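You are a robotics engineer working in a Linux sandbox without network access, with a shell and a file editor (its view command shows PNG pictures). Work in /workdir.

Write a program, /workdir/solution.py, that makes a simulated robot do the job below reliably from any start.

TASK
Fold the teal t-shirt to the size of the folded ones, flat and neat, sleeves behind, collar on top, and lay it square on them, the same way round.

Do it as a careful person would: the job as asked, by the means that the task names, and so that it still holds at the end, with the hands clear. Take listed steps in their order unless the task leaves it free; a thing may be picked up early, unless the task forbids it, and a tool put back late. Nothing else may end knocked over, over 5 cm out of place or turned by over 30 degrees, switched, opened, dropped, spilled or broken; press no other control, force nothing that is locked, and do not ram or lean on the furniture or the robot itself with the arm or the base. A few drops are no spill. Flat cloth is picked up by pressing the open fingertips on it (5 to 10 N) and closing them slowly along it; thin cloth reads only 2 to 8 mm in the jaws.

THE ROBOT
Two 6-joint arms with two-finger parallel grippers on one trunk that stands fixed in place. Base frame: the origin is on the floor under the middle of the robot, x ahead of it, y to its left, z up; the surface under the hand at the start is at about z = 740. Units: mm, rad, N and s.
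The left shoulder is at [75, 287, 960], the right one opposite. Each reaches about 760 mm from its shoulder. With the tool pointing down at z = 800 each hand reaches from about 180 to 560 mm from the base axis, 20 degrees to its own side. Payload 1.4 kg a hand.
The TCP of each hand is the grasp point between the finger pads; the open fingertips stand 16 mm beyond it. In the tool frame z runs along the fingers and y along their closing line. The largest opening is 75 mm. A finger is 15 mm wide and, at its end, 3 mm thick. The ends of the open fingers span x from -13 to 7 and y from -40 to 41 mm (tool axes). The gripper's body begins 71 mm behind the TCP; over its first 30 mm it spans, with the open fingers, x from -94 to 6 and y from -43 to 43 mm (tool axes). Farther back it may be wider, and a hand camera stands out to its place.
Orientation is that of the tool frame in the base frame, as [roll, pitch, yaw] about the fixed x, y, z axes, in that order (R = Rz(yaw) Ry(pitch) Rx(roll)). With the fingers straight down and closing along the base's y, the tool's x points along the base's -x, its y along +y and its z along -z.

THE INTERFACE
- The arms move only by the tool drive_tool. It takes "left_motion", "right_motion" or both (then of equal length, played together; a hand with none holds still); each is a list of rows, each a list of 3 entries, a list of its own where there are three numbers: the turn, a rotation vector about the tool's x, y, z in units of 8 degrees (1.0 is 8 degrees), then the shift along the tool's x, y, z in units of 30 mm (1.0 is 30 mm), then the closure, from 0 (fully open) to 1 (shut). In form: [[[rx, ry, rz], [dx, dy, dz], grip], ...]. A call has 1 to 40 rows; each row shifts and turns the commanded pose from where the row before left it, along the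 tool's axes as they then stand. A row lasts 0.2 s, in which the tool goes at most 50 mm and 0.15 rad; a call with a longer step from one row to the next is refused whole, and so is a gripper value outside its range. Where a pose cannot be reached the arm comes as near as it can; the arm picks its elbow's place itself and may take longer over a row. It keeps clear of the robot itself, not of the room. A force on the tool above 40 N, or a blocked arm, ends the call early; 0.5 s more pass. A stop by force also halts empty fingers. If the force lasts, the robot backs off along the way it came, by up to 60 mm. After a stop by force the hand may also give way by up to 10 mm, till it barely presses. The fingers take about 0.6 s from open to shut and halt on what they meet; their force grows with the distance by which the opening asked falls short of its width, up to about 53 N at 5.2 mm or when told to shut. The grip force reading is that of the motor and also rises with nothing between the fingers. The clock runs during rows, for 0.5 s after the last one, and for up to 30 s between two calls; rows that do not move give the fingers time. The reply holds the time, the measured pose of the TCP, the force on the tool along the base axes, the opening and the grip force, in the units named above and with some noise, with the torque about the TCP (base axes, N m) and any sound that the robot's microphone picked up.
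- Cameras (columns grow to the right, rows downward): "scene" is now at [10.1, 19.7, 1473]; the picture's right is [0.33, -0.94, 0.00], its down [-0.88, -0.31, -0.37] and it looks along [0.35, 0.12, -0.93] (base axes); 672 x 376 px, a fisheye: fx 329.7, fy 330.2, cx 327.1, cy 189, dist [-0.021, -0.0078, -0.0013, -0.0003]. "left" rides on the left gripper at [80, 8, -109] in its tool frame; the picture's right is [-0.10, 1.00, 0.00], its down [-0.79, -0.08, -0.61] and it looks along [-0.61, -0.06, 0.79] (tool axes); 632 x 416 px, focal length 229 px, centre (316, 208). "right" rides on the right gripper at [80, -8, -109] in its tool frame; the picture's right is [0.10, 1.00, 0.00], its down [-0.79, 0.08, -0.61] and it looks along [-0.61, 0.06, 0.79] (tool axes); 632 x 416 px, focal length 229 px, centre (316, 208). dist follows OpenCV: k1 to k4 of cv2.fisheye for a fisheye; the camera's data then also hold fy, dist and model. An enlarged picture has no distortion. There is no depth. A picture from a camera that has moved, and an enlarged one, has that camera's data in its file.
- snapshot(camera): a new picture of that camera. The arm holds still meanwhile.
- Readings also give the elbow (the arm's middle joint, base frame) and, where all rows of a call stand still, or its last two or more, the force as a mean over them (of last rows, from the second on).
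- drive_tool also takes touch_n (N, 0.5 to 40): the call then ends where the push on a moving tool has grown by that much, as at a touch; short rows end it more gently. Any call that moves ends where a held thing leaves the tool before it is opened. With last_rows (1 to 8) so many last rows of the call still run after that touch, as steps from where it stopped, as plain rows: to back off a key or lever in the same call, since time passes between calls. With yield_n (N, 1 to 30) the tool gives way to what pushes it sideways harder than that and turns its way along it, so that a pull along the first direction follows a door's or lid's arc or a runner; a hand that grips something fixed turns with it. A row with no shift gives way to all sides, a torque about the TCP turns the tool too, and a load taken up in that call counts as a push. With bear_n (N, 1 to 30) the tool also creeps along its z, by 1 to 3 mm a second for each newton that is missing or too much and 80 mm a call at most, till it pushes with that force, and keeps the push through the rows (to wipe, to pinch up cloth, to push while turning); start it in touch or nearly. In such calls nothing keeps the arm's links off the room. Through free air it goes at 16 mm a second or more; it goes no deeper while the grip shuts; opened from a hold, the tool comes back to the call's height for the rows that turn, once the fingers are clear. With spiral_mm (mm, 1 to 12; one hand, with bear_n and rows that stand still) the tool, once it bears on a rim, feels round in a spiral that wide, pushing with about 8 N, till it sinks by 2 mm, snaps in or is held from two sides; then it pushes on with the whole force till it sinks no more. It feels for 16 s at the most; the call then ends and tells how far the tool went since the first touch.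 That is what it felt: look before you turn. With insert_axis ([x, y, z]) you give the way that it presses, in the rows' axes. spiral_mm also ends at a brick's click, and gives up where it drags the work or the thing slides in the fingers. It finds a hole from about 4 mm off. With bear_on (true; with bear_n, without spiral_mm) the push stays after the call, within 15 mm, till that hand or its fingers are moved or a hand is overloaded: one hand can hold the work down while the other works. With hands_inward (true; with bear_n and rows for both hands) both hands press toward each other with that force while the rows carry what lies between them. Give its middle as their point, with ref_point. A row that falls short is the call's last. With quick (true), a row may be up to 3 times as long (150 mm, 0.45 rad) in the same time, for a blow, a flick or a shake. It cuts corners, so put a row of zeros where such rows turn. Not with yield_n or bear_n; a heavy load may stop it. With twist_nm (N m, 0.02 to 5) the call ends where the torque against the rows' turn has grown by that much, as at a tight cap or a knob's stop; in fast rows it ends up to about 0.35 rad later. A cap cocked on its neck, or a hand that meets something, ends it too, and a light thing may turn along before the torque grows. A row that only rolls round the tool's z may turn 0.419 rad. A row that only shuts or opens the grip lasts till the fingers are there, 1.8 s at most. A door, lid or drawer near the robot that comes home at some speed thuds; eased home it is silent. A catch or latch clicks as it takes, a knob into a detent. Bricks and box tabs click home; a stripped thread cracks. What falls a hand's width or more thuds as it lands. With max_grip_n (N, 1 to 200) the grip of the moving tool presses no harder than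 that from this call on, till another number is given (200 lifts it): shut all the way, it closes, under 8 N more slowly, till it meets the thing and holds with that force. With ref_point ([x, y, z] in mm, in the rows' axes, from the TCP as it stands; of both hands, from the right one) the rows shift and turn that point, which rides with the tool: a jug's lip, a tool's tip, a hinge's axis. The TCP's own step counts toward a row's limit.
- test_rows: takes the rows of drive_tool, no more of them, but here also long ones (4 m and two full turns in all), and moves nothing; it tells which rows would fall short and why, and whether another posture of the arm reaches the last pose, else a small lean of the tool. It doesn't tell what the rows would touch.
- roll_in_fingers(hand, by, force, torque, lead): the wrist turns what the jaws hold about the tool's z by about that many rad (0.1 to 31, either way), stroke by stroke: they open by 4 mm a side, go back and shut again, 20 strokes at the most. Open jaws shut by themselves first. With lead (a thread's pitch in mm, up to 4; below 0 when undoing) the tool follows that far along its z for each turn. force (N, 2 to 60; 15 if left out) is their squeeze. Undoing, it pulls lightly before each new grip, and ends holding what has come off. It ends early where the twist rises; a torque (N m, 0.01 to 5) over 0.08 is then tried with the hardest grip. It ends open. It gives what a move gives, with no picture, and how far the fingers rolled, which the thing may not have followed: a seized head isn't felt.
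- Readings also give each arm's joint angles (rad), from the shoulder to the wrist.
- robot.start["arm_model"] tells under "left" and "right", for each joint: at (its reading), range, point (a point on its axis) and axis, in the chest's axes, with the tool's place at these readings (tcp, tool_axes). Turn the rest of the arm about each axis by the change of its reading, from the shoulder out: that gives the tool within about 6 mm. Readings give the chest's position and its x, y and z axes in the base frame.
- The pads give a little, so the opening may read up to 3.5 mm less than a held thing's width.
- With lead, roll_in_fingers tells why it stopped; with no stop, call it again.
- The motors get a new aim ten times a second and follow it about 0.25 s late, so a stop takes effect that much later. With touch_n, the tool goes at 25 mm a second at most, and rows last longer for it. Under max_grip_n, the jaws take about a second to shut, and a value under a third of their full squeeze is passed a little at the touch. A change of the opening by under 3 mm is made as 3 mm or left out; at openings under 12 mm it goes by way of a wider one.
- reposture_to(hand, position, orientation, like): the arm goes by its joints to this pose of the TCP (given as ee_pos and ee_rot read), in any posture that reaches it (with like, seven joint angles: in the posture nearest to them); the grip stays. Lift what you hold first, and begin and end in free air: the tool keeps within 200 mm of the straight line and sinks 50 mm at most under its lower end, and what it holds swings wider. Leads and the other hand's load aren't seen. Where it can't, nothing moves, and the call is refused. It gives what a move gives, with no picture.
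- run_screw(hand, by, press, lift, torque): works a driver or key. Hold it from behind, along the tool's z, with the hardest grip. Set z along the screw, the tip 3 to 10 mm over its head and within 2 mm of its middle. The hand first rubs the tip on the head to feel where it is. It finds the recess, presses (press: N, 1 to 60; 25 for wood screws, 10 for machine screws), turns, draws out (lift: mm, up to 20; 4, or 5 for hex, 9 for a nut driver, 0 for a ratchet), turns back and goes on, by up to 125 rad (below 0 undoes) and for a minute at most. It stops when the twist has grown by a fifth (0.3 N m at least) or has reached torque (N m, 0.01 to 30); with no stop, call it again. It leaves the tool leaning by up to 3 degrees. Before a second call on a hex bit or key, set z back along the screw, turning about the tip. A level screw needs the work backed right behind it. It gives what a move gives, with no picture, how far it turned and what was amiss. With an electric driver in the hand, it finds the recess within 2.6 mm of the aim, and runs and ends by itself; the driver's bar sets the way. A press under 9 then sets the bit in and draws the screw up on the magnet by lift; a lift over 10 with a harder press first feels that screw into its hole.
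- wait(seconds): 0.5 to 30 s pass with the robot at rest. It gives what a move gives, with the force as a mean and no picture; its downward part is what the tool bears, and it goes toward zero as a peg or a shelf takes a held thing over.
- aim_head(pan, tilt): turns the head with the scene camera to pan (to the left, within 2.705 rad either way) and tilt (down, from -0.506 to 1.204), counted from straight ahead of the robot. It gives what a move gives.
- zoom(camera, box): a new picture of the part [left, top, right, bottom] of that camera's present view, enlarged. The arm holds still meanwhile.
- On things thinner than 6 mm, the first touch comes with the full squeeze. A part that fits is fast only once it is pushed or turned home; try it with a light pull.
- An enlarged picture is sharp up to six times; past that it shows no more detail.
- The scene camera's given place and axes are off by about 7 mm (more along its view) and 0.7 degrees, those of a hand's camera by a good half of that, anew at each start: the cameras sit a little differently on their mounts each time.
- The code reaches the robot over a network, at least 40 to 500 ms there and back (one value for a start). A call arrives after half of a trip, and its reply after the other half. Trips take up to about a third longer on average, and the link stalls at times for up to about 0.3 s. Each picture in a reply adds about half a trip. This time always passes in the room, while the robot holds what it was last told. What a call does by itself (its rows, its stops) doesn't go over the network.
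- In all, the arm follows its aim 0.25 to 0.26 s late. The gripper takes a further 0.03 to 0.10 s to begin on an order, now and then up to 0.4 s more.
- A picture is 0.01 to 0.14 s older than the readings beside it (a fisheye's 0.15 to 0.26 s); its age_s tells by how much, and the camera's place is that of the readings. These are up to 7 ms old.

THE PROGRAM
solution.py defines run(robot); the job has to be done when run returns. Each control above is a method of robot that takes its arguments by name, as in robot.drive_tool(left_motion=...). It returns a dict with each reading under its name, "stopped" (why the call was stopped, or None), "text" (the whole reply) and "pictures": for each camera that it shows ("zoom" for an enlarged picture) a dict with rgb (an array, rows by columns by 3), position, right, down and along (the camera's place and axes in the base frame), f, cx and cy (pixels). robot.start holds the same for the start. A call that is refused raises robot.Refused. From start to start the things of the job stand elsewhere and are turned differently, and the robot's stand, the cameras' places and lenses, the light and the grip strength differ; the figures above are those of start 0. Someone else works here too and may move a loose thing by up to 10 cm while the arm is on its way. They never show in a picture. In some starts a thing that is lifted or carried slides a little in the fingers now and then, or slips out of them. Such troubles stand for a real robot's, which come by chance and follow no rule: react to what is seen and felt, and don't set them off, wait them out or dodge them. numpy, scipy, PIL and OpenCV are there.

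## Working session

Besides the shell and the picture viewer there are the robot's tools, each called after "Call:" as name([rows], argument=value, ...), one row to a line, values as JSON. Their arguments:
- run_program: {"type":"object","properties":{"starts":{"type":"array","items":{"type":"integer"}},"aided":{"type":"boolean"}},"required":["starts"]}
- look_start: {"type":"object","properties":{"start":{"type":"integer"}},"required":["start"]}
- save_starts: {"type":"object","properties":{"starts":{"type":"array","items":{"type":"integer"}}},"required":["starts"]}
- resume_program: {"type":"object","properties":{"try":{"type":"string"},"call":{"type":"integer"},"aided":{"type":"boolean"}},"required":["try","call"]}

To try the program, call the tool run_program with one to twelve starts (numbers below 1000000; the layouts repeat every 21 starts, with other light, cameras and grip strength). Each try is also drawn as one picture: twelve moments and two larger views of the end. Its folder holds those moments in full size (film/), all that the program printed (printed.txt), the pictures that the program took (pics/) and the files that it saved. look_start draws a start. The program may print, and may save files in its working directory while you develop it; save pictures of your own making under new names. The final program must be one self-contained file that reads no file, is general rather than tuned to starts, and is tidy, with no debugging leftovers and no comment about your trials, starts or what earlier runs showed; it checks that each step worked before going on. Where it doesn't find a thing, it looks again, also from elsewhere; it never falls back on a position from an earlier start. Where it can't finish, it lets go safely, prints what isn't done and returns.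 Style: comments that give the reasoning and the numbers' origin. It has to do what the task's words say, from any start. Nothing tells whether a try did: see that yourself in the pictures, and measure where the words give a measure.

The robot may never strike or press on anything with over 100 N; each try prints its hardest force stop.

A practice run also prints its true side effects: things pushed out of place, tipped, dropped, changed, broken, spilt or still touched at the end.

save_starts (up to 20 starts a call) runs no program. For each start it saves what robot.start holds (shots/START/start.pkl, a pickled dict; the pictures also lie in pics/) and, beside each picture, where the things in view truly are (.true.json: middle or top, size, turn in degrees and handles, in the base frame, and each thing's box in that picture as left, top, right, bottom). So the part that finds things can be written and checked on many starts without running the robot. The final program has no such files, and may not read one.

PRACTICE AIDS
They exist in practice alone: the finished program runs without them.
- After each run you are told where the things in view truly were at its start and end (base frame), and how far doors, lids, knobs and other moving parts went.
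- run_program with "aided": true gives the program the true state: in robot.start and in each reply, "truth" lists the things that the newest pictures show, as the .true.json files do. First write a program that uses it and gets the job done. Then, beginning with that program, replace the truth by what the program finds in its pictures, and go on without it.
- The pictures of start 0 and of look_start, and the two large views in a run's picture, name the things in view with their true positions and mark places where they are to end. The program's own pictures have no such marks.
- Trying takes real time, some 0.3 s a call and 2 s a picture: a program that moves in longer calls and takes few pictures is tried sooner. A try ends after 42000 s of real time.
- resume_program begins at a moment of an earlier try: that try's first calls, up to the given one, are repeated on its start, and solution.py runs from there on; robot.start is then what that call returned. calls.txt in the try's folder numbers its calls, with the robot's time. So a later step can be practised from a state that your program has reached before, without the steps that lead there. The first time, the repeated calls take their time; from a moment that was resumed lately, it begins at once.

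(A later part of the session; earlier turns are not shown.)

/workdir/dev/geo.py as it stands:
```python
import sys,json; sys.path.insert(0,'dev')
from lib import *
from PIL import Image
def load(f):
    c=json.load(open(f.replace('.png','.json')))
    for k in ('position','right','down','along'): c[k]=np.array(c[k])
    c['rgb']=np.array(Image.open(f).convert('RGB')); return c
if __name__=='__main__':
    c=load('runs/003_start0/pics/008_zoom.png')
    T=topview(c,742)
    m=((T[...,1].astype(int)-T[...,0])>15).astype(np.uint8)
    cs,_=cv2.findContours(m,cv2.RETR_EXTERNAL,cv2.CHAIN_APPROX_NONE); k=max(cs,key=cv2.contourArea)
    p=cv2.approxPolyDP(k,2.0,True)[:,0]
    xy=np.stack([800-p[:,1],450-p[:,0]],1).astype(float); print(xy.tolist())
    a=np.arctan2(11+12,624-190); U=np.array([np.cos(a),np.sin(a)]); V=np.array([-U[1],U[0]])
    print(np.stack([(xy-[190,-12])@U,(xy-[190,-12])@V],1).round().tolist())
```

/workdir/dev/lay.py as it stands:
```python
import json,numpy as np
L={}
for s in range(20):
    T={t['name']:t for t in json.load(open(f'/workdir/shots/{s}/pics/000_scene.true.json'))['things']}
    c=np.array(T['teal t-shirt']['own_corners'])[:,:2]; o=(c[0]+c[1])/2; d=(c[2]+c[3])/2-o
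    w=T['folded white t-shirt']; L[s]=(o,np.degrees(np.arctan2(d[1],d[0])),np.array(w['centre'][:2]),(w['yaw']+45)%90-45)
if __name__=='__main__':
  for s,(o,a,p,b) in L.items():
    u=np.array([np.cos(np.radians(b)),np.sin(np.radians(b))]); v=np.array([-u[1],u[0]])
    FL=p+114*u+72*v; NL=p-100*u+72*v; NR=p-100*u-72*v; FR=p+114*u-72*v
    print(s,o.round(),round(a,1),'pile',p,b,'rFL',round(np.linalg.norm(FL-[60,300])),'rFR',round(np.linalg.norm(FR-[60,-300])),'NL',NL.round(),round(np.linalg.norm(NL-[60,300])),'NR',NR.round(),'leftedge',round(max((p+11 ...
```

```bash
cd /workdir && sed -n 800,1165p dev/final.py; cat dev/hooks.py; cat dev/res_lay.py; cat dev/sub.py
```

```text
        drag = {}
        for h in HANDS:
            tip, axes = arms.planned(h)
            drag[h] = [(tip + (arc(h, 0) - tip) * [t, t, min(1, 3 * t)],
                        angles(axes) + (wish[h] - angles(axes)) * min(1, n * t / 6), 0)
                       for t in fractions(n)]
        drag = arms.plan(drag)
        over = arms.plan({h: [(arc(h, t), wish[h], 0) for t in fractions(20)] for h in HANDS})
        arms.must(drag)
        arms.settle(drag, tolerance=6, tries=1)
        self.check_hold()
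        arms.must(over)
        if not all(map(arms.holds, HANDS)):
            arms.must({h: over[h][::-1] for h in HANDS})  # the other hand takes the fold back
            self.check_hold()
        arms.settle(over, tries=1)
        # The opened fingers sink and sweep on to the left, which draws the pinched edge flat.
        away = {}
        for h in HANDS:
            tip, axes = arms.planned(h)
            moves = [(sweep * frame.v - 12 * UP) * t for t in (0, *np.linspace(.1, 1, 7))]
            moves += [sweep * frame.v + 45 * UP * t for t in (.5, 1)]
            away[h] = [(tip + move, angles(axes), 30) for move in moves]
        away = arms.plan(away)
        for part in (slice(1), slice(1, 8), slice(8, None)):
            arms.drive({h: away[h][part] for h in HANDS})
        arms.park()

    def fold_side(self):
        """Folds the right side in, by its hem and its sleeve."""
        self.place_shirt()
        frame = flat_frame(self.shirt, -1, self.half_width)
        uv = frame.local(self.shirt.points)
        sleeve = uv[uv[:, 1] < uv[:, 1].min() + 3].mean(0)
        # With the jaws' middle 8 mm in, the outer finger comes down on the table and scoops up
        # both plies. The sleeve ends in a point, so there it is more.
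        held = self.hold_right_edge(frame, (38, self.half_width - 8),
                                    (sleeve[0] - 8, -sleeve[1] - 15), plies=2)
        # Shutting draws the cloth in to the inner finger, 18 mm. The bend takes up 17 mm.
        start = {h: held[h][1] - 18 for h in HANDS}
        radius = {h: max(start[h] - self.crease(h) - 17, 8) for h in HANDS}
        # A first pull to the right takes the slack out and keeps the right hand's goal in reach.
        goal = Frame((frame.origin[0], min(frame.origin[1] - 20, 20)), frame.angle)

        def arc(h, t):
            t = .1 + .9 * t
            return goal.at(held[h][0], radius[h] * (1 - np.cos(np.pi * t)) - start[h],
                           CLOTH + 18 + 17 * t + (.85 * radius[h] + 2) * np.sin(np.pi * t))

        self.swing(goal, arc, sweep=70)

    def roll_over(self):
        """Carries the crease over to the left, so that both sides come to lie under the front."""
        shirt = self.look(CLOTH + 1, 6)
        frame = flat_frame(shirt, 1, self.half_width)
        length = frame.local(shirt.points)[:, 0].max()
        us = {'left': 45, 'right': length - 72}  # clear of the hem's and the shoulder's corner
        creases = {h: -shirt.across(frame, us[h])[0] for h in HANDS}
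        if any(abs(creases[h] - self.crease(h)) > 35 for h in HANDS):
            raise Trouble("the first side isn't folded in straight")
        held = self.hold_right_edge(frame, *((us[h], creases[h] - 8) for h in HANDS), plies=4)
        # The strip is to lie between the two hands. It tapers to the hem, which turns it 3 degrees.
        goal = Frame((self.hem_x, -12), -3)

        def arc(h, t):
            # The shirt is first dragged 154 mm to the right, which is as far as the roll brings it
            # back. Every 2 mm that the hands stop short of the crease's place take 1 mm off the
            # strip's width. They run the last quarter low: the first side, which hangs from them,
            # then trails on the cloth and is drawn under flat instead of bunching up.
            crease = held[h][1] + 8
            short = {'left': 24, 'right': -10}[h] + 1.2 * np.clip(creases[h] - self.crease(h), -8, 15)
            v = np.interp(t, (0, 1), (-154 - crease, crease - short))
            z = np.interp(t, (0, .1, .25, .43, .59, .78, .87, 1), (65, 92, 112, 117, 100, 54, 43, 47))
            return goal.at(held[h][0], v, CLOTH + z)

        self.swing(goal, arc, sweep=50)

    def see_strip(self):
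        """The strip's frame, after a check of its width and that the front is up."""
        shirt = self.look(CLOTH + 3, 10)
        frame = strip_frame(shirt)
        # A sleeve's tip may peep out; it drops back in once the strip hangs.
        self.strip_width = np.median([np.ptp(shirt.across(frame, -u)) for u in range(50, 240, 30)])
        if not len(shirt.sun) or abs(self.strip_width + FLARE - self.pile_size[1]) > 40:
            raise Trouble("the shirt isn't rolled over into a strip of the pile's width")
        return frame

    # ------------------------------------------------------------------------------ onto the pile

    def slide_pile(self, goal):
        """Slides the bare pile by its top to the frame that goal(pile) gives."""
        for _ in range(3):
            pile = self.pile
            to = goal(pile)
            shift = to.origin - pile.origin
            if abs(shift[0]) < 12 and abs(shift[1]) < 15:
                return
            # It turns only while it slides, by about a degree in 5 mm, and a little short.
            most = np.linalg.norm(shift) / 5
            turn = np.clip(to.angle - pile.angle, -most, most)
            shift = goal(Frame(pile.origin, pile.angle + turn)).origin - pile.origin
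            point = pile.origin + [max(0, 300 - pile.origin[0]), 0, 0]  # clear of the plate
            self.slide('right', point, PILE_TOP, pile.angle, shift, 1.15 * turn, force=9)
            self.see_pile()

    def fetch_pile(self):
        """Brings the pile within the left hand's reach, beside the strip."""
        self.see_pile()
        self.see_strip()
        length, width = self.pile_size
        # The plate may hide the near end, so the pile's place is noted by the far one.
        self.home = self.home or Frame(self.pile.at(length / 2, 0), self.pile.angle)
        beside_strip = self.shirt.points[:, 1].min() - width / 2 - 18

        def goal(pile):
            # The left hand has to pass the plate at the near end, and to reach 715 mm from its
            # base at most at the far one. Right of y = -330 its wrist meets the robot's body.
            x, y, _ = pile.origin
            to = Frame((max(x, self.hem_x + 140), y), pile.angle)
            hand = to.at(140, 65) - BASE['left']
            reached = max(y - hand[1] - np.sqrt(max(715 ** 2 - hand[0] ** 2, 0)), -330, y)
            return Frame((to.origin[0], min(reached, beside_strip)), np.clip(pile.angle, -4, 6))

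        self.slide_pile(goal)

    def lay(self):
        """Lifts the strip by its waist and lays it on the pile, folded in two."""
        arms = self.arms
        self.see_pile()
        pile, strip = self.pile, self.see_strip()
        # The bend takes 4 mm of the upper half, and the collar's points may stand 5 mm proud.
        upper = self.pile_size[0] + 9
        edges = self.shirt.across(strip, -upper)
        # Some 30 mm in, the fingers take the turned-in sides along: four plies, over 5 mm.
        # Wide jaws gather enough cloth for the fold to hang from.
        inset = {'left': edges[1] - 27, 'right': edges[0] + 29}
        spots = {h: (strip.at(-upper, inset[h]), (strip.angle - 90, WAIST_PITCH[h], 0),
                     -SIDE[h] * strip.v) for h in HANDS}
        landed = self.pinch(spots, CLOTH + 3, opening=68, force=10, good=5., least=2.7)
        left, right = (arms.actual(h)[0] for h in HANDS)
        middle, shut = (left + right) / 2, np.linalg.norm(left - right) / 2
        taut = np.linalg.norm(landed['left'] - landed['right']) / 2 + SPREAD
        # Stretched out to the right, the arms bring the shirt down about 4 mm too far that way.
        aside = strip.local((landed['left'] + landed['right']) / 2)[1] - edges.mean() + 4
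        # A wider strip has narrower sides, which swing open more easily; a narrower one flutes.
        more = np.clip(.6 * (np.ptp(edges) + FLARE - self.pile_size[1]), -8, 8)
        splay = {h: (0, SPLAY[h][0] + more, SPLAY[h][1] + max(more, 0)) for h in HANDS}

        def both(steps):
            """Paths from (middle, direction, half the gap, stage of the splay from 0 to 2, roll)."""
            ways = {h: [] for h in HANDS}
            for point, angle, gap, stage, roll in steps:
                for h in HANDS:
                    pitch = WAIST_PITCH[h] + SIDE[h] * np.interp(stage, (0, 1, 2), splay[h])
                    tip = Frame(point, angle).at(0, SIDE[h] * gap, point[2])
                    ways[h].append((tip, (angle - 90, pitch, roll), 0))
            return arms.plan(ways, LOOSE_ROLL)

        # The jaws have gathered half their opening from each half; the fold sags by 15 mm.
        hang = upper - 34 + 15
        high = np.array([*middle[:2], PILE_TOP + hang + 30])
        lift = both([(middle + (high - middle) * t, strip.angle, np.interp(t, (0, .3), (shut, taut)),
                      np.interp(t, (.15, .6), (0, 1)), 30 * t) for t in fractions(17)])
        arms.track({h: lift[h][:3] for h in HANDS}, LOOSE_ROLL)  # 50 mm up, it can still be put back
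        self.check_hold()
        arms.track({h: lift[h][3:] for h in HANDS}, LOOSE_ROLL, parts=2)
        self.check_hold()

        def laying(t):
            # The ends are set down at the far edge and bend away from the robot. The hands then
            # sink as they come back, and end high enough not to drag the pile along. Rather too
            # far out than too near, since cloth can be pulled into line but not pushed.
            knots = (0, .25, .36, .58, .81, 1)
            u = np.interp(t, knots, (30, 24, 4, -56, -122, -178)) + self.pile_size[0] / 2
            z = np.interp(t, knots, (hang + 30, hang - 38, hang - 59, hang - 101, 74, 40))
            return pile.at(u, aside, PILE_TOP + z)

        n = 4 + int(np.linalg.norm(laying(0) - high) / 14)
        carry = both([(high + (laying(0) - high) * t, strip.angle + (pile.angle - strip.angle) * t,
                       taut, 1, 30) for t in fractions(n)])
        arms.track(carry, LOOSE_ROLL, parts=1 + n // 8)
        arms.settle(carry, LOOSE_ROLL, tolerance=4)  # with one hand lower, it would come down askew
        self.check_hold()
        self.on_pile = True
        down = both([(laying(t), pile.angle, taut, np.interp(t, (.55, .9), (1, 2)),
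                      np.interp(t, (.4, .9), (30, 10))) for t in fractions(30)])
        # As the motion turns, the friction does, and each arm lags anew by up to 15 mm. Short parts
        # keep the hands level while the ends come down.
        arms.track({h: down[h][:18] for h in HANDS}, LOOSE_ROLL, parts=9)
        arms.track({h: down[h][18:] for h in HANDS}, LOOSE_ROLL, parts=3)
        self.align()
        self.release()

    def align(self):
        """Slowly pulls the folded shirt into line with the pile; twice if it hasn't followed."""
        arms, pile = self.arms, self.pile
        # It is laid about 10 mm too far out on purpose. The pulls come to 50 mm at most, which
        # keeps the hands over the pile.
        for expected, most in ((10, 32), (0, 12)):
            try:
                u, v = packet_middle(self.look_on_pile(), pile, self.pile_size[0] + 5,
                                     self.strip_width + FLARE)
            except Again:  # the arms hide it
                u, v = expected, 0
            u = np.clip(u, expected / 2, most)  # a hidden collar makes it seem nearer
            if u < 5:
                return
            # The fold settles 3 mm outward when let go. The shirt trails like a cart: its far half
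            # follows a move aside by less than half, so going all the way would set it askew.
            pull = -(u + 3) * pile.u - .4 * np.clip(v, -30, 30) * pile.v
            aims, ends = ({h: [(pose(h)[0] + pull, pose(h)[1], 0)] for h in HANDS}
                          for pose in (arms.planned, arms.actual))
            if not arms.drive(aims, step=6):
                return
            arms.settle(ends, tolerance=3, tries=1)

    def release(self):
        """Sets the fold down and draws the opened fingers out of it, sideways and up."""
        arms, pile = self.arms, self.pile
        arms.drive({h: [(arms.planned(h)[0] - 6 * (UP + pile.u), arms.planned(h)[1], opening)
                        for opening in (0, 10, 20, 28)] for h in HANDS})
        away = {}
        for h in HANDS:
            tip, axes = arms.planned(h)
            moves = [(SIDE[h] * 40 * pile.v + 30 * UP) * t for t in fractions(4)]
            away[h] = [(tip + move, angles(axes), 28) for move in (*moves, moves[-1] + 50 * UP)]
        arms.drive(arms.plan(away, LOOSE_ROLL))
        arms.park()

    # ------------------------------------------------------------------------------ the pile's return

    def push_pile(self, from_left, shift, turn):
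        """Pushes the pile on its left side or its far end, down at the table, under the shirt.

        The two spread fingertips keep it from turning.
        """
        arms, pile, h = self.arms, self.pile, 'right'
        distance = np.linalg.norm(shift)
        way = shift / distance
        length, width = self.pile_size

        def pose(s):
            # The fingers lean, so that the gripper stays off the shirt. The lowest of the pile
            # stands out by up to 9 mm.
            frame = Frame(pile.origin + way * s, pile.angle + turn * np.clip(s / distance, 0, 1))
            if from_left:
                back, wish, opening = (width / 2 + 9) / (way @ frame.v), (frame.angle + 90, -10, 0), 75
            else:
                back, wish, opening = (length / 2 + 7) / (way @ frame.u), (frame.angle, -20, 0), 60
            return frame.origin + way * back + TABLE * UP, wish, opening

        arms.forget_tilt(h)
        start, wish, opening = pose(-45)  # beyond what the hand's reading may be off
        arms.travel({h: (start + 90 * UP, wish, opening)})
        low = arms.plan({h: [(start + 18 * UP, wish, opening)]}, (10, 1, 3))
        arms.must(low, step=20)
        arms.settle(low, (10, 1, 3), tolerance=5, tries=1, mask=(1, 1, 0))
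        arms.stay({h: [opening] * 10}, bear_n=4)
        arms.touched(h, TABLE)
        # Sideways the arm is soft and trails its aim by 15 mm more as it pushes. Toward the robot
        # it is stiff: there the rows stop 3 mm short, and rise so that the fingers don't dig in.
        lead = arms.planned(h)[0] - arms.actual(h)[0]
        end, rise = (distance + 15, 0) if from_left else (distance - 3, 10)
        stroke = []
        for t in fractions(10 + distance // 7):
            tip, wish, opening = pose(np.interp(t, (0, 1), (-45, end)))
            stroke.append((tip + lead + rise * t * UP, wish, opening))
        arms.drive(arms.plan({h: stroke}, (10, 1, 3)), bear_n=3)
        back = arms.planned(h)[0] - 35 * way
        arms.must(arms.plan({h: [(back + z * UP, wish, opening) for z in (12, 90)]}), step=25)
        arms.park([h])

    def return_pile(self):
        """Puts the pile back; tells whether it is within 40 mm of its place (50 are allowed)."""
        if self.home is None:
            return True
        home = Frame(self.home.at(-self.pile_size[0] / 2, 0), self.home.angle)
        if not self.on_pile:
            self.see_pile()
            self.slide_pile(lambda pile: home)
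        # The shirt may stand out at the near end and must not touch the robot. So a pile that lay
        # close to the plate is left up to 25 mm farther out.
        clear = self.plate_x + self.pile_size[0] / 2 + 35
        goal = home.origin + [np.clip(clear - home.origin[0], 0, 25), 0, 0]

        def shirt_end():
            # The shirt hides the pile now, so the shirt tells how far the pile has gone.
            points = self.look_on_pile().points
            return far_end(box_frame(points), points)

        for _ in range(4 * self.on_pile):
            pile = self.pile
            u, v = pile.local(goal)
            if np.linalg.norm(pile.origin - home.origin) < 30 or min(u, v) > -14:
                break
            # A push may go 12 degrees off square and turn the pile by a degree in 15 mm.
            from_left, far = v < u, -min(u, v)
            u, v = np.clip([u, v], [-far, -.22 * far][::-1 if from_left else 1], .22 * far)
            shift = pile.at(u, v) - pile.origin
            turn = np.clip(home.angle - pile.angle, -far / 15, far / 15)
            before = shirt_end()
            self.push_pile(from_left, shift, turn)
            self.pile = Frame(pile.origin + shift, pile.angle + turn)
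            after = shirt_end()
            self.pile = Frame(after.at(*before.local(pile.origin)),
                              pile.angle + after.angle - before.angle)
        return np.linalg.norm(self.pile.origin - home.origin) < 40

    # ------------------------------------------------------------------------------ the whole

    def faults(self):
        """What the head camera shows to be amiss with the shirt on the pile."""
        shirt = self.look_on_pile()
        uv = self.pile.local(shirt.points)
        edges = np.array([-uv.min(0), uv.max(0)]) - self.pile_size / 2
        oversize = edges.sum(0)
        print(f'Folded to {np.ptp(uv, axis=0).round()} mm on a pile of {self.pile_size.round()} mm;'
              f' near, right, far and left edge stand out by {edges.ravel().round()} mm.')
        found = {"the shirt's front isn't on top": not len(shirt.sun),
                 "the shirt isn't within 25 mm of the pile's size": abs(oversize).max() > 25,
                 "the shirt isn't within 25 mm of the pile's edges": abs(edges).max() > 25}
        return [fault for fault, there in found.items() if there]

    def attempt(self, step, trail):
        """Does a step, up to three times. Each step looks afresh at how things lie."""
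        for tries_left in (2, 1, 0):
            self.wary = tries_left > 0
            try:
                return step()
            except Again as why:
                if self.on_pile or not tries_left:
                    raise
                print(f'Beginning a step anew: {why}.')
                self.let_go(np.array(trail))


def run(robot):
    job = Job(robot)
    to_right, to_robot = (0, -1, 0), (-.5, 0, 0)
    steps = [('find the shirt and the pile', job.survey, to_right),
             ('fold in the first side', job.fold_side, to_right),
             ('fold under the second side', job.roll_over, to_right),
             ('bring the pile within reach', job.fetch_pile, to_right),
             ('fold the shirt in half onto the pile', job.lay, to_robot)]
    undone = []
    for k, (_, step, trail) in enumerate(steps):
        try:
            job.attempt(step, trail)
        except Trouble as why:
            undone.append(f"{', '.join(name for name, _, _ in steps[k:])} ({why})")
            break
    try:
        if undone:
            job.let_go()
        else:
            undone += job.faults()
        if not job.attempt(job.return_pile, to_right):
            undone.append("the pile isn't back in its place")
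    except Trouble as why:
        undone.append(f'tidying up ({why})')
    print('Not done: ' + '; '.join(undone) + '.' if undone else 'Done.')


# ---- development hooks
import builtins, inspect, os, time
np.set_printoptions(precision=1, suppress=True, linewidth=170)
START = int(os.getcwd().rsplit('start', 1)[1]) if 'start' in os.getcwd() and os.getcwd()[-1].isdigit() else 0
def log(*a):
    with open('log.txt', 'a') as f: builtins.print(*a, file=f)
def print(*a):
    log(*a); builtins.print(*a)
def caller(skip=('call', 'drive', 'must', 'stay', 'look', 'look_on_pile', 'hook', 'track', 'travel', 'caller', 'show')):
    f = inspect.currentframe()
    while f.f_code.co_name in skip or f.f_code.co_name[0] == '<': f = f.f_back
    return f.f_code.co_name
def show(a, tag, hs=HANDS):
    f = lambda v: ','.join(f'{x:.0f}' for x in v)
    o = f"[{a.n} t={a.state['clock']:.0f}] {tag}"
    for h in hs:
        T, R = a.actual(h); P, S = a.planned(h)
        o += f" | {h[0]} {f(T)} a{f(angles(R))} e{f(T-P)} F{f(a.state[h+'_contact_force'])} w{a.width(h)}"
    log(o)
def wrap(owner, name, after):
    old = owner[name] if isinstance(owner, dict) else getattr(owner, name)
    def hook(*a, **k):
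        r = old(*a, **k); after(r, *a, **k); return r
    owner.__setitem__(name, hook) if isinstance(owner, dict) else setattr(owner, name, hook)
def on_call(r, a, name, **k):
    a.n = getattr(a, 'n', 0) + 1
    if name == 'zoom': log('PIC', caller(('call', 'look', 'look_on_pile', 'hook', 'caller', 'on_call')))
    if name == 'drive_tool':
        std = ('clock', 'left_', 'right_', 'chest', 'head pan', 'left joints allow', 'right joints allow', 'hardest', 'stops so')
        for l in r['text'].split('\n'):
            if not l.startswith(std): log('    !', l[:220])
def on_drive(r, a, paths, *_, **k):
    show(a, caller(('drive', 'must', 'stay', 'hook', 'track', 'caller', 'on_drive')) + ('*' if 'bear_n' in k else ''), list(paths))
def on_touch(r, a, h, z): show(a, 'PINCH', [h])
def on_reg(r, *a): log('   reg', *((r[0], np.degrees(rotvec(r[1]))) if r else ['FAILED']))
def on_pile(r, j): log('  pile', j.pile.origin, round(j.pile.angle, 1), j.pile_size)
def on_flat(r, o, side, hw): log('  frame', side, r.origin, round(r.angle, 1), round(hw, 1), 'v', *[o.across(r, u).round() for u in (45, 200, 380)])
def on_strip(r, j): log('  strip', r.origin, round(r.angle, 1), 'v', *[j.shirt.across(r, -u).round() for u in (400, 320, 240, 120, 60)], 'sun', r.local(j.shirt.sun))
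def on_packet(r, o, pile, *a): log('  HELD', r)
def on_push(r, j, *a): log('  pushed', *a, 'from', j.pile.origin)
def on_return(r, j): log('  returned', r, j.pile.origin, round(j.pile.angle), 'home', j.home and j.home.at(-j.pile_size[0] / 2, 0))
wrap(Arms, 'call', on_call); wrap(Arms, 'drive', on_drive); wrap(Arms, 'touched', on_touch)
wrap(globals(), 'register', on_reg); wrap(globals(), 'flat_frame', on_flat); wrap(globals(), 'packet_middle', on_packet)
wrap(Job, 'see_pile', on_pile); wrap(Job, 'see_strip', on_strip); wrap(Job, 'push_pile', on_push); wrap(Job, 'return_pile', on_return)
def on_hold(r, j):
    a = j.arms
    if caller(('hook', 'caller', 'on_hold')) != 'lay' or a.actual('left')[0][2] < 950: return
    mid = (a.actual('left')[0] + a.actual('right')[0]) / 2
    uv = project(j.scene, [mid + (x, y, z) for x in (-70, 70) for y in (-150, 150) for z in (10, -250)])
    a.call('zoom', camera='scene', box=[int(k) for k in (*np.maximum(uv.min(0), 0), *np.minimum(uv.max(0), [671, 375]))])
wrap(Job, 'check_hold', on_hold)


def run(robot):
    job = Job(robot)
    for h in HANDS:
        job.arms.opening[h] = job.arms.width(h)
    job.wary = False
    job.lay()
    print(job.faults())
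def sub(old,new,f='/workdir/dev/final.py'):
    s=open(f).read(); assert s.count(old)==1,(s.count(old),old[:60]); open(f,'w').write(s.replace(old,new))
def between(a,b,new,f='/workdir/dev/final.py'):
    s=open(f).read(); assert s.count(a)==1,a; i=s.index(a); k=s.index(b,i); open(f,'w').write(s[:i]+new+s[k:])
```

```bash
cd /workdir && cat dev/regr.py && python3 dev/regr.py 043,044,045,048 v 2>&1 | cut -c1-220 | tail -90; python3 dev/lay.py
```

```text
import sys,glob,re,os,numpy as np,cv2; sys.path.insert(0,'/workdir/dev')
from geo import load
import final as F
rows=[]
for d in sorted(sum((glob.glob(f'runs/{r}*') for r in sys.argv[1].split(',')),[])):
    t=open(d+'/log.txt').read(); names=re.findall(r'PIC (\S+)',t); fs=sorted(glob.glob(d+'/pics/*zoom.png'))
    if 'faults' not in names or t.count('PIC on_hold')<2: continue
    pre=t.split('PIC on_hold')[0]
    x,y,a=map(float,re.findall(r'  pile \[ *(\S+) +(\S+) +\S+ *\] (\S+)',pre)[-1]); pile=F.Frame((x,y),a)
    c=load(fs[names.index('faults')]); o=F.Outline(c,797,2)
    far=np.array([o.across(pile,u) for u in (55,70,85)]); far=np.array([far[:,0].min(),far[:,1].max()]); near=o.across(pile,-65)
    sun=pile.local(o.sun)[0]
    ym=F.morph(F.yellow_mask(F.top_view(c,805)),cv2.MORPH_OPEN,9); P=pile.local(F.map_points(np.argwhere(ym)[:,::-1])); P=P[np.linalg.norm(P-sun,axis=1)<35]
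    sw=4*P[:,1].std()
    st=fs[[k for k,n in enumerate(names) if n=='see_strip'][-1]]; so=F.Outline(load(st),747,10); sf=F.strip_frame(so)
    e=so.across(sf,-238); ws=np.ptp(so.across(sf,-60)); wh=np.ptp(so.across(sf,-400)); ssun=sf.local(so.sun)[0]
    two=r'\| l ([-\d,]+) a([-\d,]+) e([-\d,]+) F([-\d,]+) w([\d.]+) \| r ([-\d,]+) a([-\d,]+) e([-\d,]+) F([-\d,]+) w([\d.]+)'
    L=[[np.array(eval(g)) for g in m] for m in re.findall(r'pinch\* '+two,pre)]
    if not L: continue
    land=[l for l in L if l[4]>60][-1]; shut=L[-1]
    H=[np.array(eval(g)) for g in re.findall(two,t.split('PIC on_hold')[1])[-1]]
    ll,lr,sl,sr=(sf.local(p) for p in (land[0],land[5],shut[0],shut[5]))
    rows.append(dict(n=d[5:].replace('start',''),FL=far[1]-near[1],FR=near[0]-far[0],W=np.ptp(far),shear=sun[1]-near.mean()-ssun[1],sw=sw,
      ww=np.ptp(e),ws=ws,wh=wh,ssun=ssun[1],inL=e[1]-ll[1],inR=lr[1]-e[0],slL=ll[1]-sl[1],slR=sr[1]-lr[1],du=sl[0]-sr[0],jL=shut[4],jR=shut[9],
      gap=np.linalg.norm(H[0]-H[5])-(ll[1]-lr[1]),dz=H[0][2]-H[5][2],roll=H[1][2],spL=H[1][1]-shut[1][1],spR=shut[6][1]-H[6][1],px=x,py=y,pa=a))
K=list(rows[0])[1:]; A=np.array([[float(r[k]) for k in K] for r in rows])
if len(sys.argv)>2:
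    print(' '*8+''.join(f'{k:>6}' for k in K))
    for r,v in zip(rows,A): print(r['n'],''.join(f'{x:6.0f}' for x in v))
print('mean    '+''.join(f'{x:6.0f}' for x in A.mean(0))); print('sd      '+''.join(f'{x:6.1f}' for x in A.std(0))); print(' '*8+''.join(f'{k:>6}' for k in K),len(A))
C=np.corrcoef(A.T)
for i in range(5): print(f'{K[i]:8}'+''.join(f'{x:6.2f}' if abs(x)>.2 else '     .' for x in C[i]))
np.save('/tmp/A.npy',A)
            FL    FR     W shear    sw    ww    ws    wh  ssun   inL   inR   slL   slR    du    jL    jR   gap    dz  roll   spL   spR    px    py    pa
043_777     13     6   188     6    35   167   159   159    -2    36    37    13    15     4     8     7    16     3    54    20    16   335  -330     4
043_778     22   -10   167     4    36   150   167   142    -3    38    35    12    16    -0     6     7    18    -3    38    18    13   339  -294    -2
043_779      7    11   196    -8    37   176   172   178     0    36    36    25    17    -1     7     6    20     0    63    15    15   349  -325    -4
043_781     17    15   200    -4    37   172   163   176     1    40    40    14     9    -1     5     7    23    -7    58    16    14   411  -272    -4
043_782     35     0   193    -7    40   163   165   162    -5    34    38     9     7    -3     8     7    20    -3    46    17    16   334  -337     6
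043_784     15     1   188    -2    40   168   161   164     3    34    35    13    10    -1     6     6    18     1    59    19    16   454  -224    -2
043_786     11    -9   161     5    41   159   157   154    -1    41    37    16     9     3     7     7    21     3    63    16    17   483  -203    -2
043_787     16    -1   180    -5    39   165   162   167     2    38    36    12     8     1     7     6    19     1    62    18    17   458  -240     2
043_792     -2    23   178   -13    40   159   158   153    -6    38    36    14    10     5     7     7    18     3    49    20    15   359  -330    13
043_793     17    12   183    -0    38   158   160   160    -3    37    38    11     8    -2     7     8    20     0    56    20    16   382  -330    10
043_796      9    18   193    -1    38   162   170   148    -3    35    36    18    15     2     8     8    17    -3    40    18    15   327  -327     3
043_797     18    -2   187    -5    40   174   161   193   -12    41    34    14     8     4     7     7    20    -1    64    17    17   346  -332    -4
044_809     -2    28   201   -10    44   173   177   158    -4    34    37    15    11     2     6     7    20     0    65     6    -1   338  -328    -4
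044_812     21    15   200    -1    38   166   160   170    -6    40    35    39    18    -1     7     8    19     6    72    -1    -3   341  -328    -8
044_820      7    21   187    -3    35   161   166   155    -1    39    35    15    13    -2     6     6    19    -2    51     8     6   348  -292    -3
044_824     -2    21   173   -11    41   159   158   157    -3    37    40    12    10    -3     7     7    20    -1    55    10     6   356  -331     7
044_828     35    15   211    -5    38   156   153   158    -1    40    34    27    21     3     8     9    21     4    67     6     5   479  -222    -4
044_832     15     5   183    -1    42   168   165   163    -0    37    38    15    10    -2     8     6    18     4    32     9     7   344  -218    -2
044_836      7    26   193    -7    40   157   161   158    -4    35    37    13     9     2     7     7    24    -5    54     9     6   372  -280    -9
044_837     13     7   194    -0    41   167   165   165    -2    37    39    17    13     1     7     7    21    -5    59     9     6   336  -326    -4
045_840     12     9   207    -9    35   175   171   183   -13    33    38    12    10     5     7     7    17     1    52    18     6   327  -329     5
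045_841     11    20   199    -2    43   165   170   155   -11    37    37    23    14    -1     6     7    21    -2    43    13     4   344  -288    -3
045_842     13    20   201     3    36   165   168   171     1    38    37    14    10     2     7     7    23    -5    54    16     4   354  -323    -5
045_843     17     7   190    -6    38   163   174   172   -11    35    31     7     4    -1     9     6    20     1    63    18     6   392  -316     6
045_845      1    23   193    -4    35   168   172   168    -1    39    39    14    10     2     6     6    20    -1    45    14     4   334  -325     6
045_849     25    18   211    -4    42   163   162   164   -17    39    34    27    17     4     8     9    19     4    58    11     4   475  -207    -2
045_851      7    17   202    -2    41   174   181   163   -13    36    36    14     9     2     7     7    17     4    57    17     5   335  -328    -4
045_853      9     7   191    -4    44   171   170   176   -14    40    36    15    10     3     6     7    22     4    30    14     5   334  -217     0
045_855      0    18   195    -6    44   163   163   157    -4    36    33    17     8     7     7     7    20     0    49    15     6   365  -330    12
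045_857      6    12   184    -2    43   162   162   156   -18    39    37    14     8     4     6     7    25    -8    52    14     4   380  -278    -7
045_858     10     1   189    -1    43   173   174   174    -4    39    35    14    10     0     6     6    21    -7    56    15     5   331  -327    -6
045_859     -8    32   194    -5    39   163   166   171    -3    38    39    17    11     0     7     7    20     2    54    15     3   331  -334     5
048_882     11     7   188    -0    35   172   167   167    -5    35    39    11    12    -1     8     6    16     0    50    19     9   342  -328     5
048_884     14    20   207   -10    37   169   164   175   -10    36    37    17    14    -1     6     6    22    -8    56    13     5   352  -323    -4
048_885     11    20   199    -7    41   163   169   162    -7    36    35    25    15     6     6     6    20    -2    63     8     1   393  -314     6
048_886      2    10   179     0    41   165   155   175   -14    36    40    14    10     0     7     7    21    -8    54    14     7   401  -282    -2
048_888     25     7   209     1    46   173   167   165   -11    36    38    16    10     3     7     8    22    -9    53    16     8   351  -325    -7
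048_890      5    16   180   -10    37   161   161   159    -2    37    37    12     8    -1     6     9    20     1    63    10     2   478  -241    11
048_891     28    15   215    -6    38   170   167   167     4    35    36    15     8     2     7     7    20     0    66    11     5   498  -198    -3
048_894     17    -6   186     5    45   179   172   173   -10    37    38    22    21    -1     6     7    20    -1    55    20     7   392  -319     6
048_896     18    12   191   -10    33   172   169   169   -10    35    40    12    13     1     7     7    22    -1    53    16     5   336  -332    -3
048_898     22     2   191     1    42   168   166   168   -10    39    38    14    11     1     6     7    18    -7    54    17     7   370  -332     5
048_900      9    22   197    -0    35   167   171   167    -1    37    36    12    11     0     8     9    20    -7    60    14     6   335  -330    -4
048_902     15    -3   177     1    33   169   158   173    -5    38    36    12    10    -0     7     7    19    -5    59    15     8   342  -335    -4
mean        13    12   192    -3    39   166   165   165    -6    37    37    16    11     1     7     7    20    -1    55    14     8   372  -298     0
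sd         9.2   9.9  11.4   4.5   3.2   6.0   5.9   9.4   5.4   2.0   2.0   5.6   3.6   2.5   0.8   0.8   1.9   3.9   8.7   4.5   5.2  49.5  44.1   5.7
            FL    FR     W shear    sw    ww    ws    wh  ssun   inL   inR   slL   slR    du    jL    jR   gap    dz  roll   spL   spR    px    py    pa 44
FL        1.00 -0.50  0.30  0.26     .     .     .     .     .     .     .     .  0.22     .  0.24  0.26     .     .     .     .     .  0.32  0.27 -0.25
FR       -0.50  1.00  0.48 -0.52     .     .     .     .     .     .     .     .     .     .     .     .     .     .     . -0.42 -0.52     .     .     .
W         0.30  0.48  1.00 -0.24     .  0.37  0.33  0.28     . -0.22     .  0.39  0.21  0.27     .     .     .     .  0.23 -0.30 -0.43     .     . -0.27
shear     0.26 -0.52 -0.24  1.00     .     .     .     .     .  0.31     .     .  0.22     .     .     .     .     .     .  0.24     .     .     . -0.25
sw           .     .     .     .  1.00     .     .     . -0.36     .     .  0.22     .  0.23     .     .  0.27     .     .     .     .     .     .     .
0 [190. -12.] 3.0 pile [ 336. -409.] 17.0 rFL 708 rFR 431 NL [ 219. -369.] 688 NR [ 261. -507.] leftedge -285
1 [190.  38.] 3.0 pile [ 289. -291.] -3.0 rFL 629 rFR 346 NL [ 193. -214.] 531 NR [ 185. -358.] leftedge -190
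2 [190. -12.] 3.0 pile [ 340. -376.] -18.0 rFL 763 rFR 408 NL [ 267. -277.] 613 NR [ 223. -414.] leftedge -250
3 [216. -22.] 2.9 pile [ 410. -454.] 14.0 rFL 792 rFR 517 NL [ 296. -408.] 746 NR [ 330. -548.] leftedge -334
4 [272.  90.] 6.8 pile [ 415. -307.] -3.0 rFL 718 rFR 473 NL [ 319. -230.] 590 NR [ 311. -374.] leftedge -206
5 [190. -62.] 3.0 pile [ 306. -453.] 15.0 rFL 736 rFR 422 NL [ 191. -409.] 721 NR [ 228. -548.] leftedge -332
6 [190. -12.] 3.0 pile [ 353. -408.] -15.0 rFL 790 rFR 437 NL [ 275. -313.] 649 NR [ 238. -452.] leftedge -287
7 [296. 120.] 3.1 pile [ 458. -290.] -13.0 rFL 757 rFR 500 NL [ 377. -197.] 590 NR [ 344. -338.] leftedge -172
8 [290.  38.] 3.1 pile [ 478. -333.] 18.0 rFL 731 rFR 553 NL [ 361. -295.] 667 NR [ 405. -432.] leftedge -207
9 [290.  38.] 3.1 pile [ 481. -329.] -13.0 rFL 801 rFR 531 NL [ 400. -236.] 635 NR [ 367. -377.] leftedge -211
10 [276.  94.] 8.0 pile [ 467. -352.] 2.0 rFL 775 rFR 537 NL [ 365. -284.] 658 NR [ 370. -427.] leftedge -253
11 [220.  52.] -0.8 pile [ 337. -369.] -8.0 rFL 732 rFR 411 NL [ 248. -284.] 613 NR [ 228. -426.] leftedge -259
12 [190.  38.] 3.0 pile [ 409. -367.] 9.0 rFL 733 rFR 488 NL [ 299. -312.] 657 NR [ 321. -454.] leftedge -255
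13 [190.  88.] 3.0 pile [ 276. -231.] 2.0 rFL 561 rFR 332 NL [ 174. -163.] 476 NR [ 179. -306.] leftedge -132
14 [180.  50.] 0.8 pile [ 304. -371.] -12.0 rFL 726 rFR 378 NL [ 221. -280.] 602 NR [ 191. -421.] leftedge -254
15 [234. -61.] 2.5 pile [ 362. -482.] 13.0 rFL 793 rFR 485 NL [ 248. -434.] 758 NR [ 281. -575.] leftedge -364
16 [240. -12.] 3.0 pile [ 381. -400.] 5.0 rFL 752 rFR 470 NL [ 275. -337.] 672 NR [ 288. -480.] leftedge -295
17 [240.  88.] 3.0 pile [ 372. -275.] -9.0 rFL 680 rFR 418 NL [ 284. -188.] 537 NR [ 262. -330.] leftedge -163
18 [190. -12.] 3.0 pile [ 287. -370.] -4.0 rFL 698 rFR 368 NL [ 192. -291.] 606 NR [ 182. -435.] leftedge -267
19 [186. -69.] 4.6 pile [ 324. -491.] 11.0 rFL 787 rFR 458 NL [ 212. -439.] 755 NR [ 240. -581.] leftedge -376
```

```bash
cd /workdir && cat dev/plain.py && python3 dev/plain.py 049 6 1.0
```

```text
# plain.py RUN cols scale : views of the packet in the pile's frame, for runs of the hook-free file
import sys,glob,os; sys.path.insert(0,'/workdir/dev')
from geo import load
import final as F, numpy as np, cv2
run,cols,sc=sys.argv[1],int(sys.argv[2]),float(sys.argv[3]); which=[int(k) for k in sys.argv[4].split(',')] if len(sys.argv)>4 else [1]
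num=lambda f:int(os.path.basename(f)[:3]); ims=[]
for d in sorted(glob.glob(f'runs/{run}*'),key=lambda d:(d[5:8],int(d.split('start')[1]))):
    last=max(num(f) for f in glob.glob(d+'/pics/*_right.png'))
    scene=[f for f in sorted(glob.glob(d+'/pics/*_scene.png')) if num(f)<last][-1]
    found=F.find_pile(load(scene)); zs=[f for f in sorted(glob.glob(d+'/pics/*_zoom.png')) if num(f)>last]
    if not found or len(zs)<2: print('no view',d); continue
    pile=found[0]
    calls=[l.split() for l in open(d+'/calls.txt') if l[0].isdigit()]
    gaps=[float(calls[k-1][1])-float(calls[k-2][1]) for k,c in enumerate(calls) if c[3]=='zoom'][-len(zs):]
    print(d[5:],'looks while held:',(first:=next(k for k,g in enumerate(gaps) if g>3.2))); zs=zs[first-1:]
    for w in which:
        c=load(zs[w]); u,v=np.meshgrid(np.arange(165,-165,-1/sc),np.arange(145,-145,-1/sc),indexing='ij')
        uv=F.project(c,pile.at(0,0,797)+u[...,None]*pile.u+v[...,None]*pile.v).astype(np.float32)
        im=cv2.remap(c['rgb'],uv[...,0],uv[...,1],cv2.INTER_LINEAR); im=np.ascontiguousarray((255*(im/255.)**.8).astype(np.uint8))
        cv2.rectangle(im,(int((145-94.5)*sc),int((165-114.5)*sc)),(int((145+94.5)*sc),int((165+114.5)*sc)),(255,0,0),1)
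        cv2.putText(im,d[5:].replace('start',''),(3,14),0,.45,(0,0,255),1); ims.append(im)
while len(ims)%cols: ims.append(ims[0]*0)
S=np.vstack([np.hstack(ims[i:i+cols]) for i in range(0,len(ims),cols)]); cv2.imwrite('pics/sheet.png',S[...,::-1]); print(S.shape)
049_start903 looks while held: 2
049_start904 looks while held: 2
049_start906 looks while held: 2
049_start908 looks while held: 2
049_start910 looks while held: 2
049_start912 looks while held: 2
049_start914 looks while held: 2
049_start916 looks while held: 2
049_start918 looks while held: 2
049_start920 looks while held: 2
049_start921 looks while held: 2
049_start922 looks while held: 2
(660, 1740, 3)
```

View /workdir/pics/sheet.png

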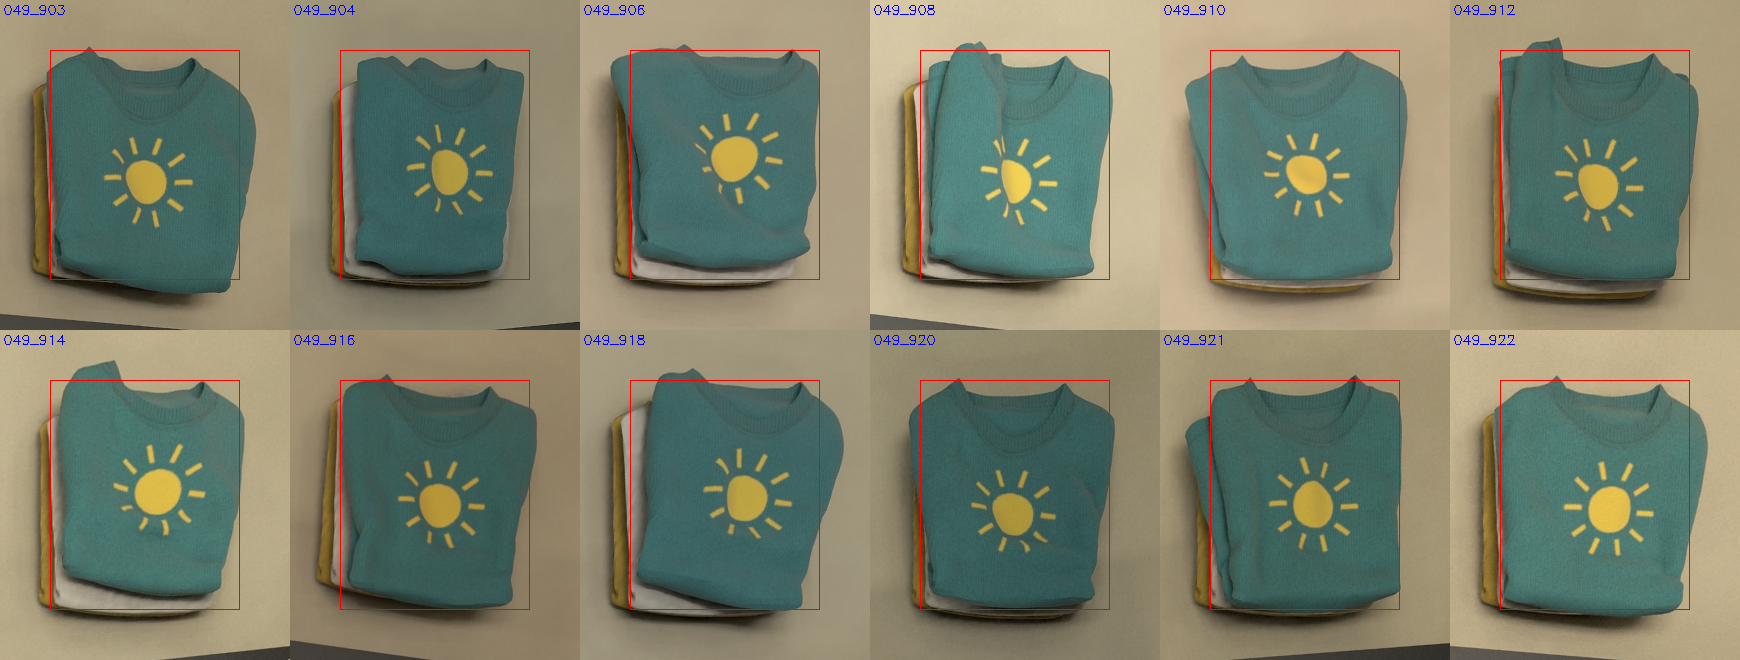

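```bash
cd /workdir && cat dev/hang.py && python3 dev/hang.py 048 6 on_hold 320 && cp pics/sheet.png pics/sheet_a.png && python3 dev/over.py 048 6 1.0 faults 797; ls runs/049_start908 runs/049_start908/film
```

```text
# hang.py RUN cols : the hooks' pictures of the hanging shirt, and the packet
import sys,glob,re,cv2,numpy as np
run,cols=sys.argv[1],int(sys.argv[2]); tags=sys.argv[3].split(',') if len(sys.argv)>3 else ['on_hold','align','faults']; H=int(sys.argv[4]) if len(sys.argv)>4 else 270
ims=[]
for d in sorted(sum((glob.glob(f'runs/{r}*') for r in run.split(',')),[]),key=lambda d:(d[5:8],int(d.split('start')[1]))):
    fs=sorted(glob.glob(d+'/pics/*zoom.png')); names=re.findall(r'PIC (\S+)',open(d+'/log.txt').read())
    for f,n in zip(fs,names):
        if n in tags:
            im=cv2.imread(f); h,w=im.shape[:2]; s=H/max(h,w); im=cv2.resize(im,(int(w*s),int(h*s)),interpolation=cv2.INTER_AREA)
            c=np.zeros((H,H,3),np.uint8); c[:im.shape[0],:im.shape[1]]=(255*(im/255.)**.65).astype(np.uint8)
            cv2.putText(c,d[5:].replace('start',''),(3,14),0,.45,(0,0,255),1); ims.append(c)
while len(ims)%cols: ims.append(ims[0]*0)
S=np.vstack([np.hstack(ims[i:i+cols]) for i in range(0,len(ims),cols)]); cv2.imwrite('pics/sheet.png',S); print(S.shape)
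(1280, 1920, 3)
(660, 1740, 3)
runs/049_start908:
calls.txt
film
film.png
pics
printed.txt
solution.py

runs/049_start908/film:
00_0s.png
01_16s.png
02_31s.png
03_60s.png
04_80s.png
05_102s.png
06_124s.png
07_146s.png
08_159s.png
09_190s.png
10_212s.png
11_251s.png
```

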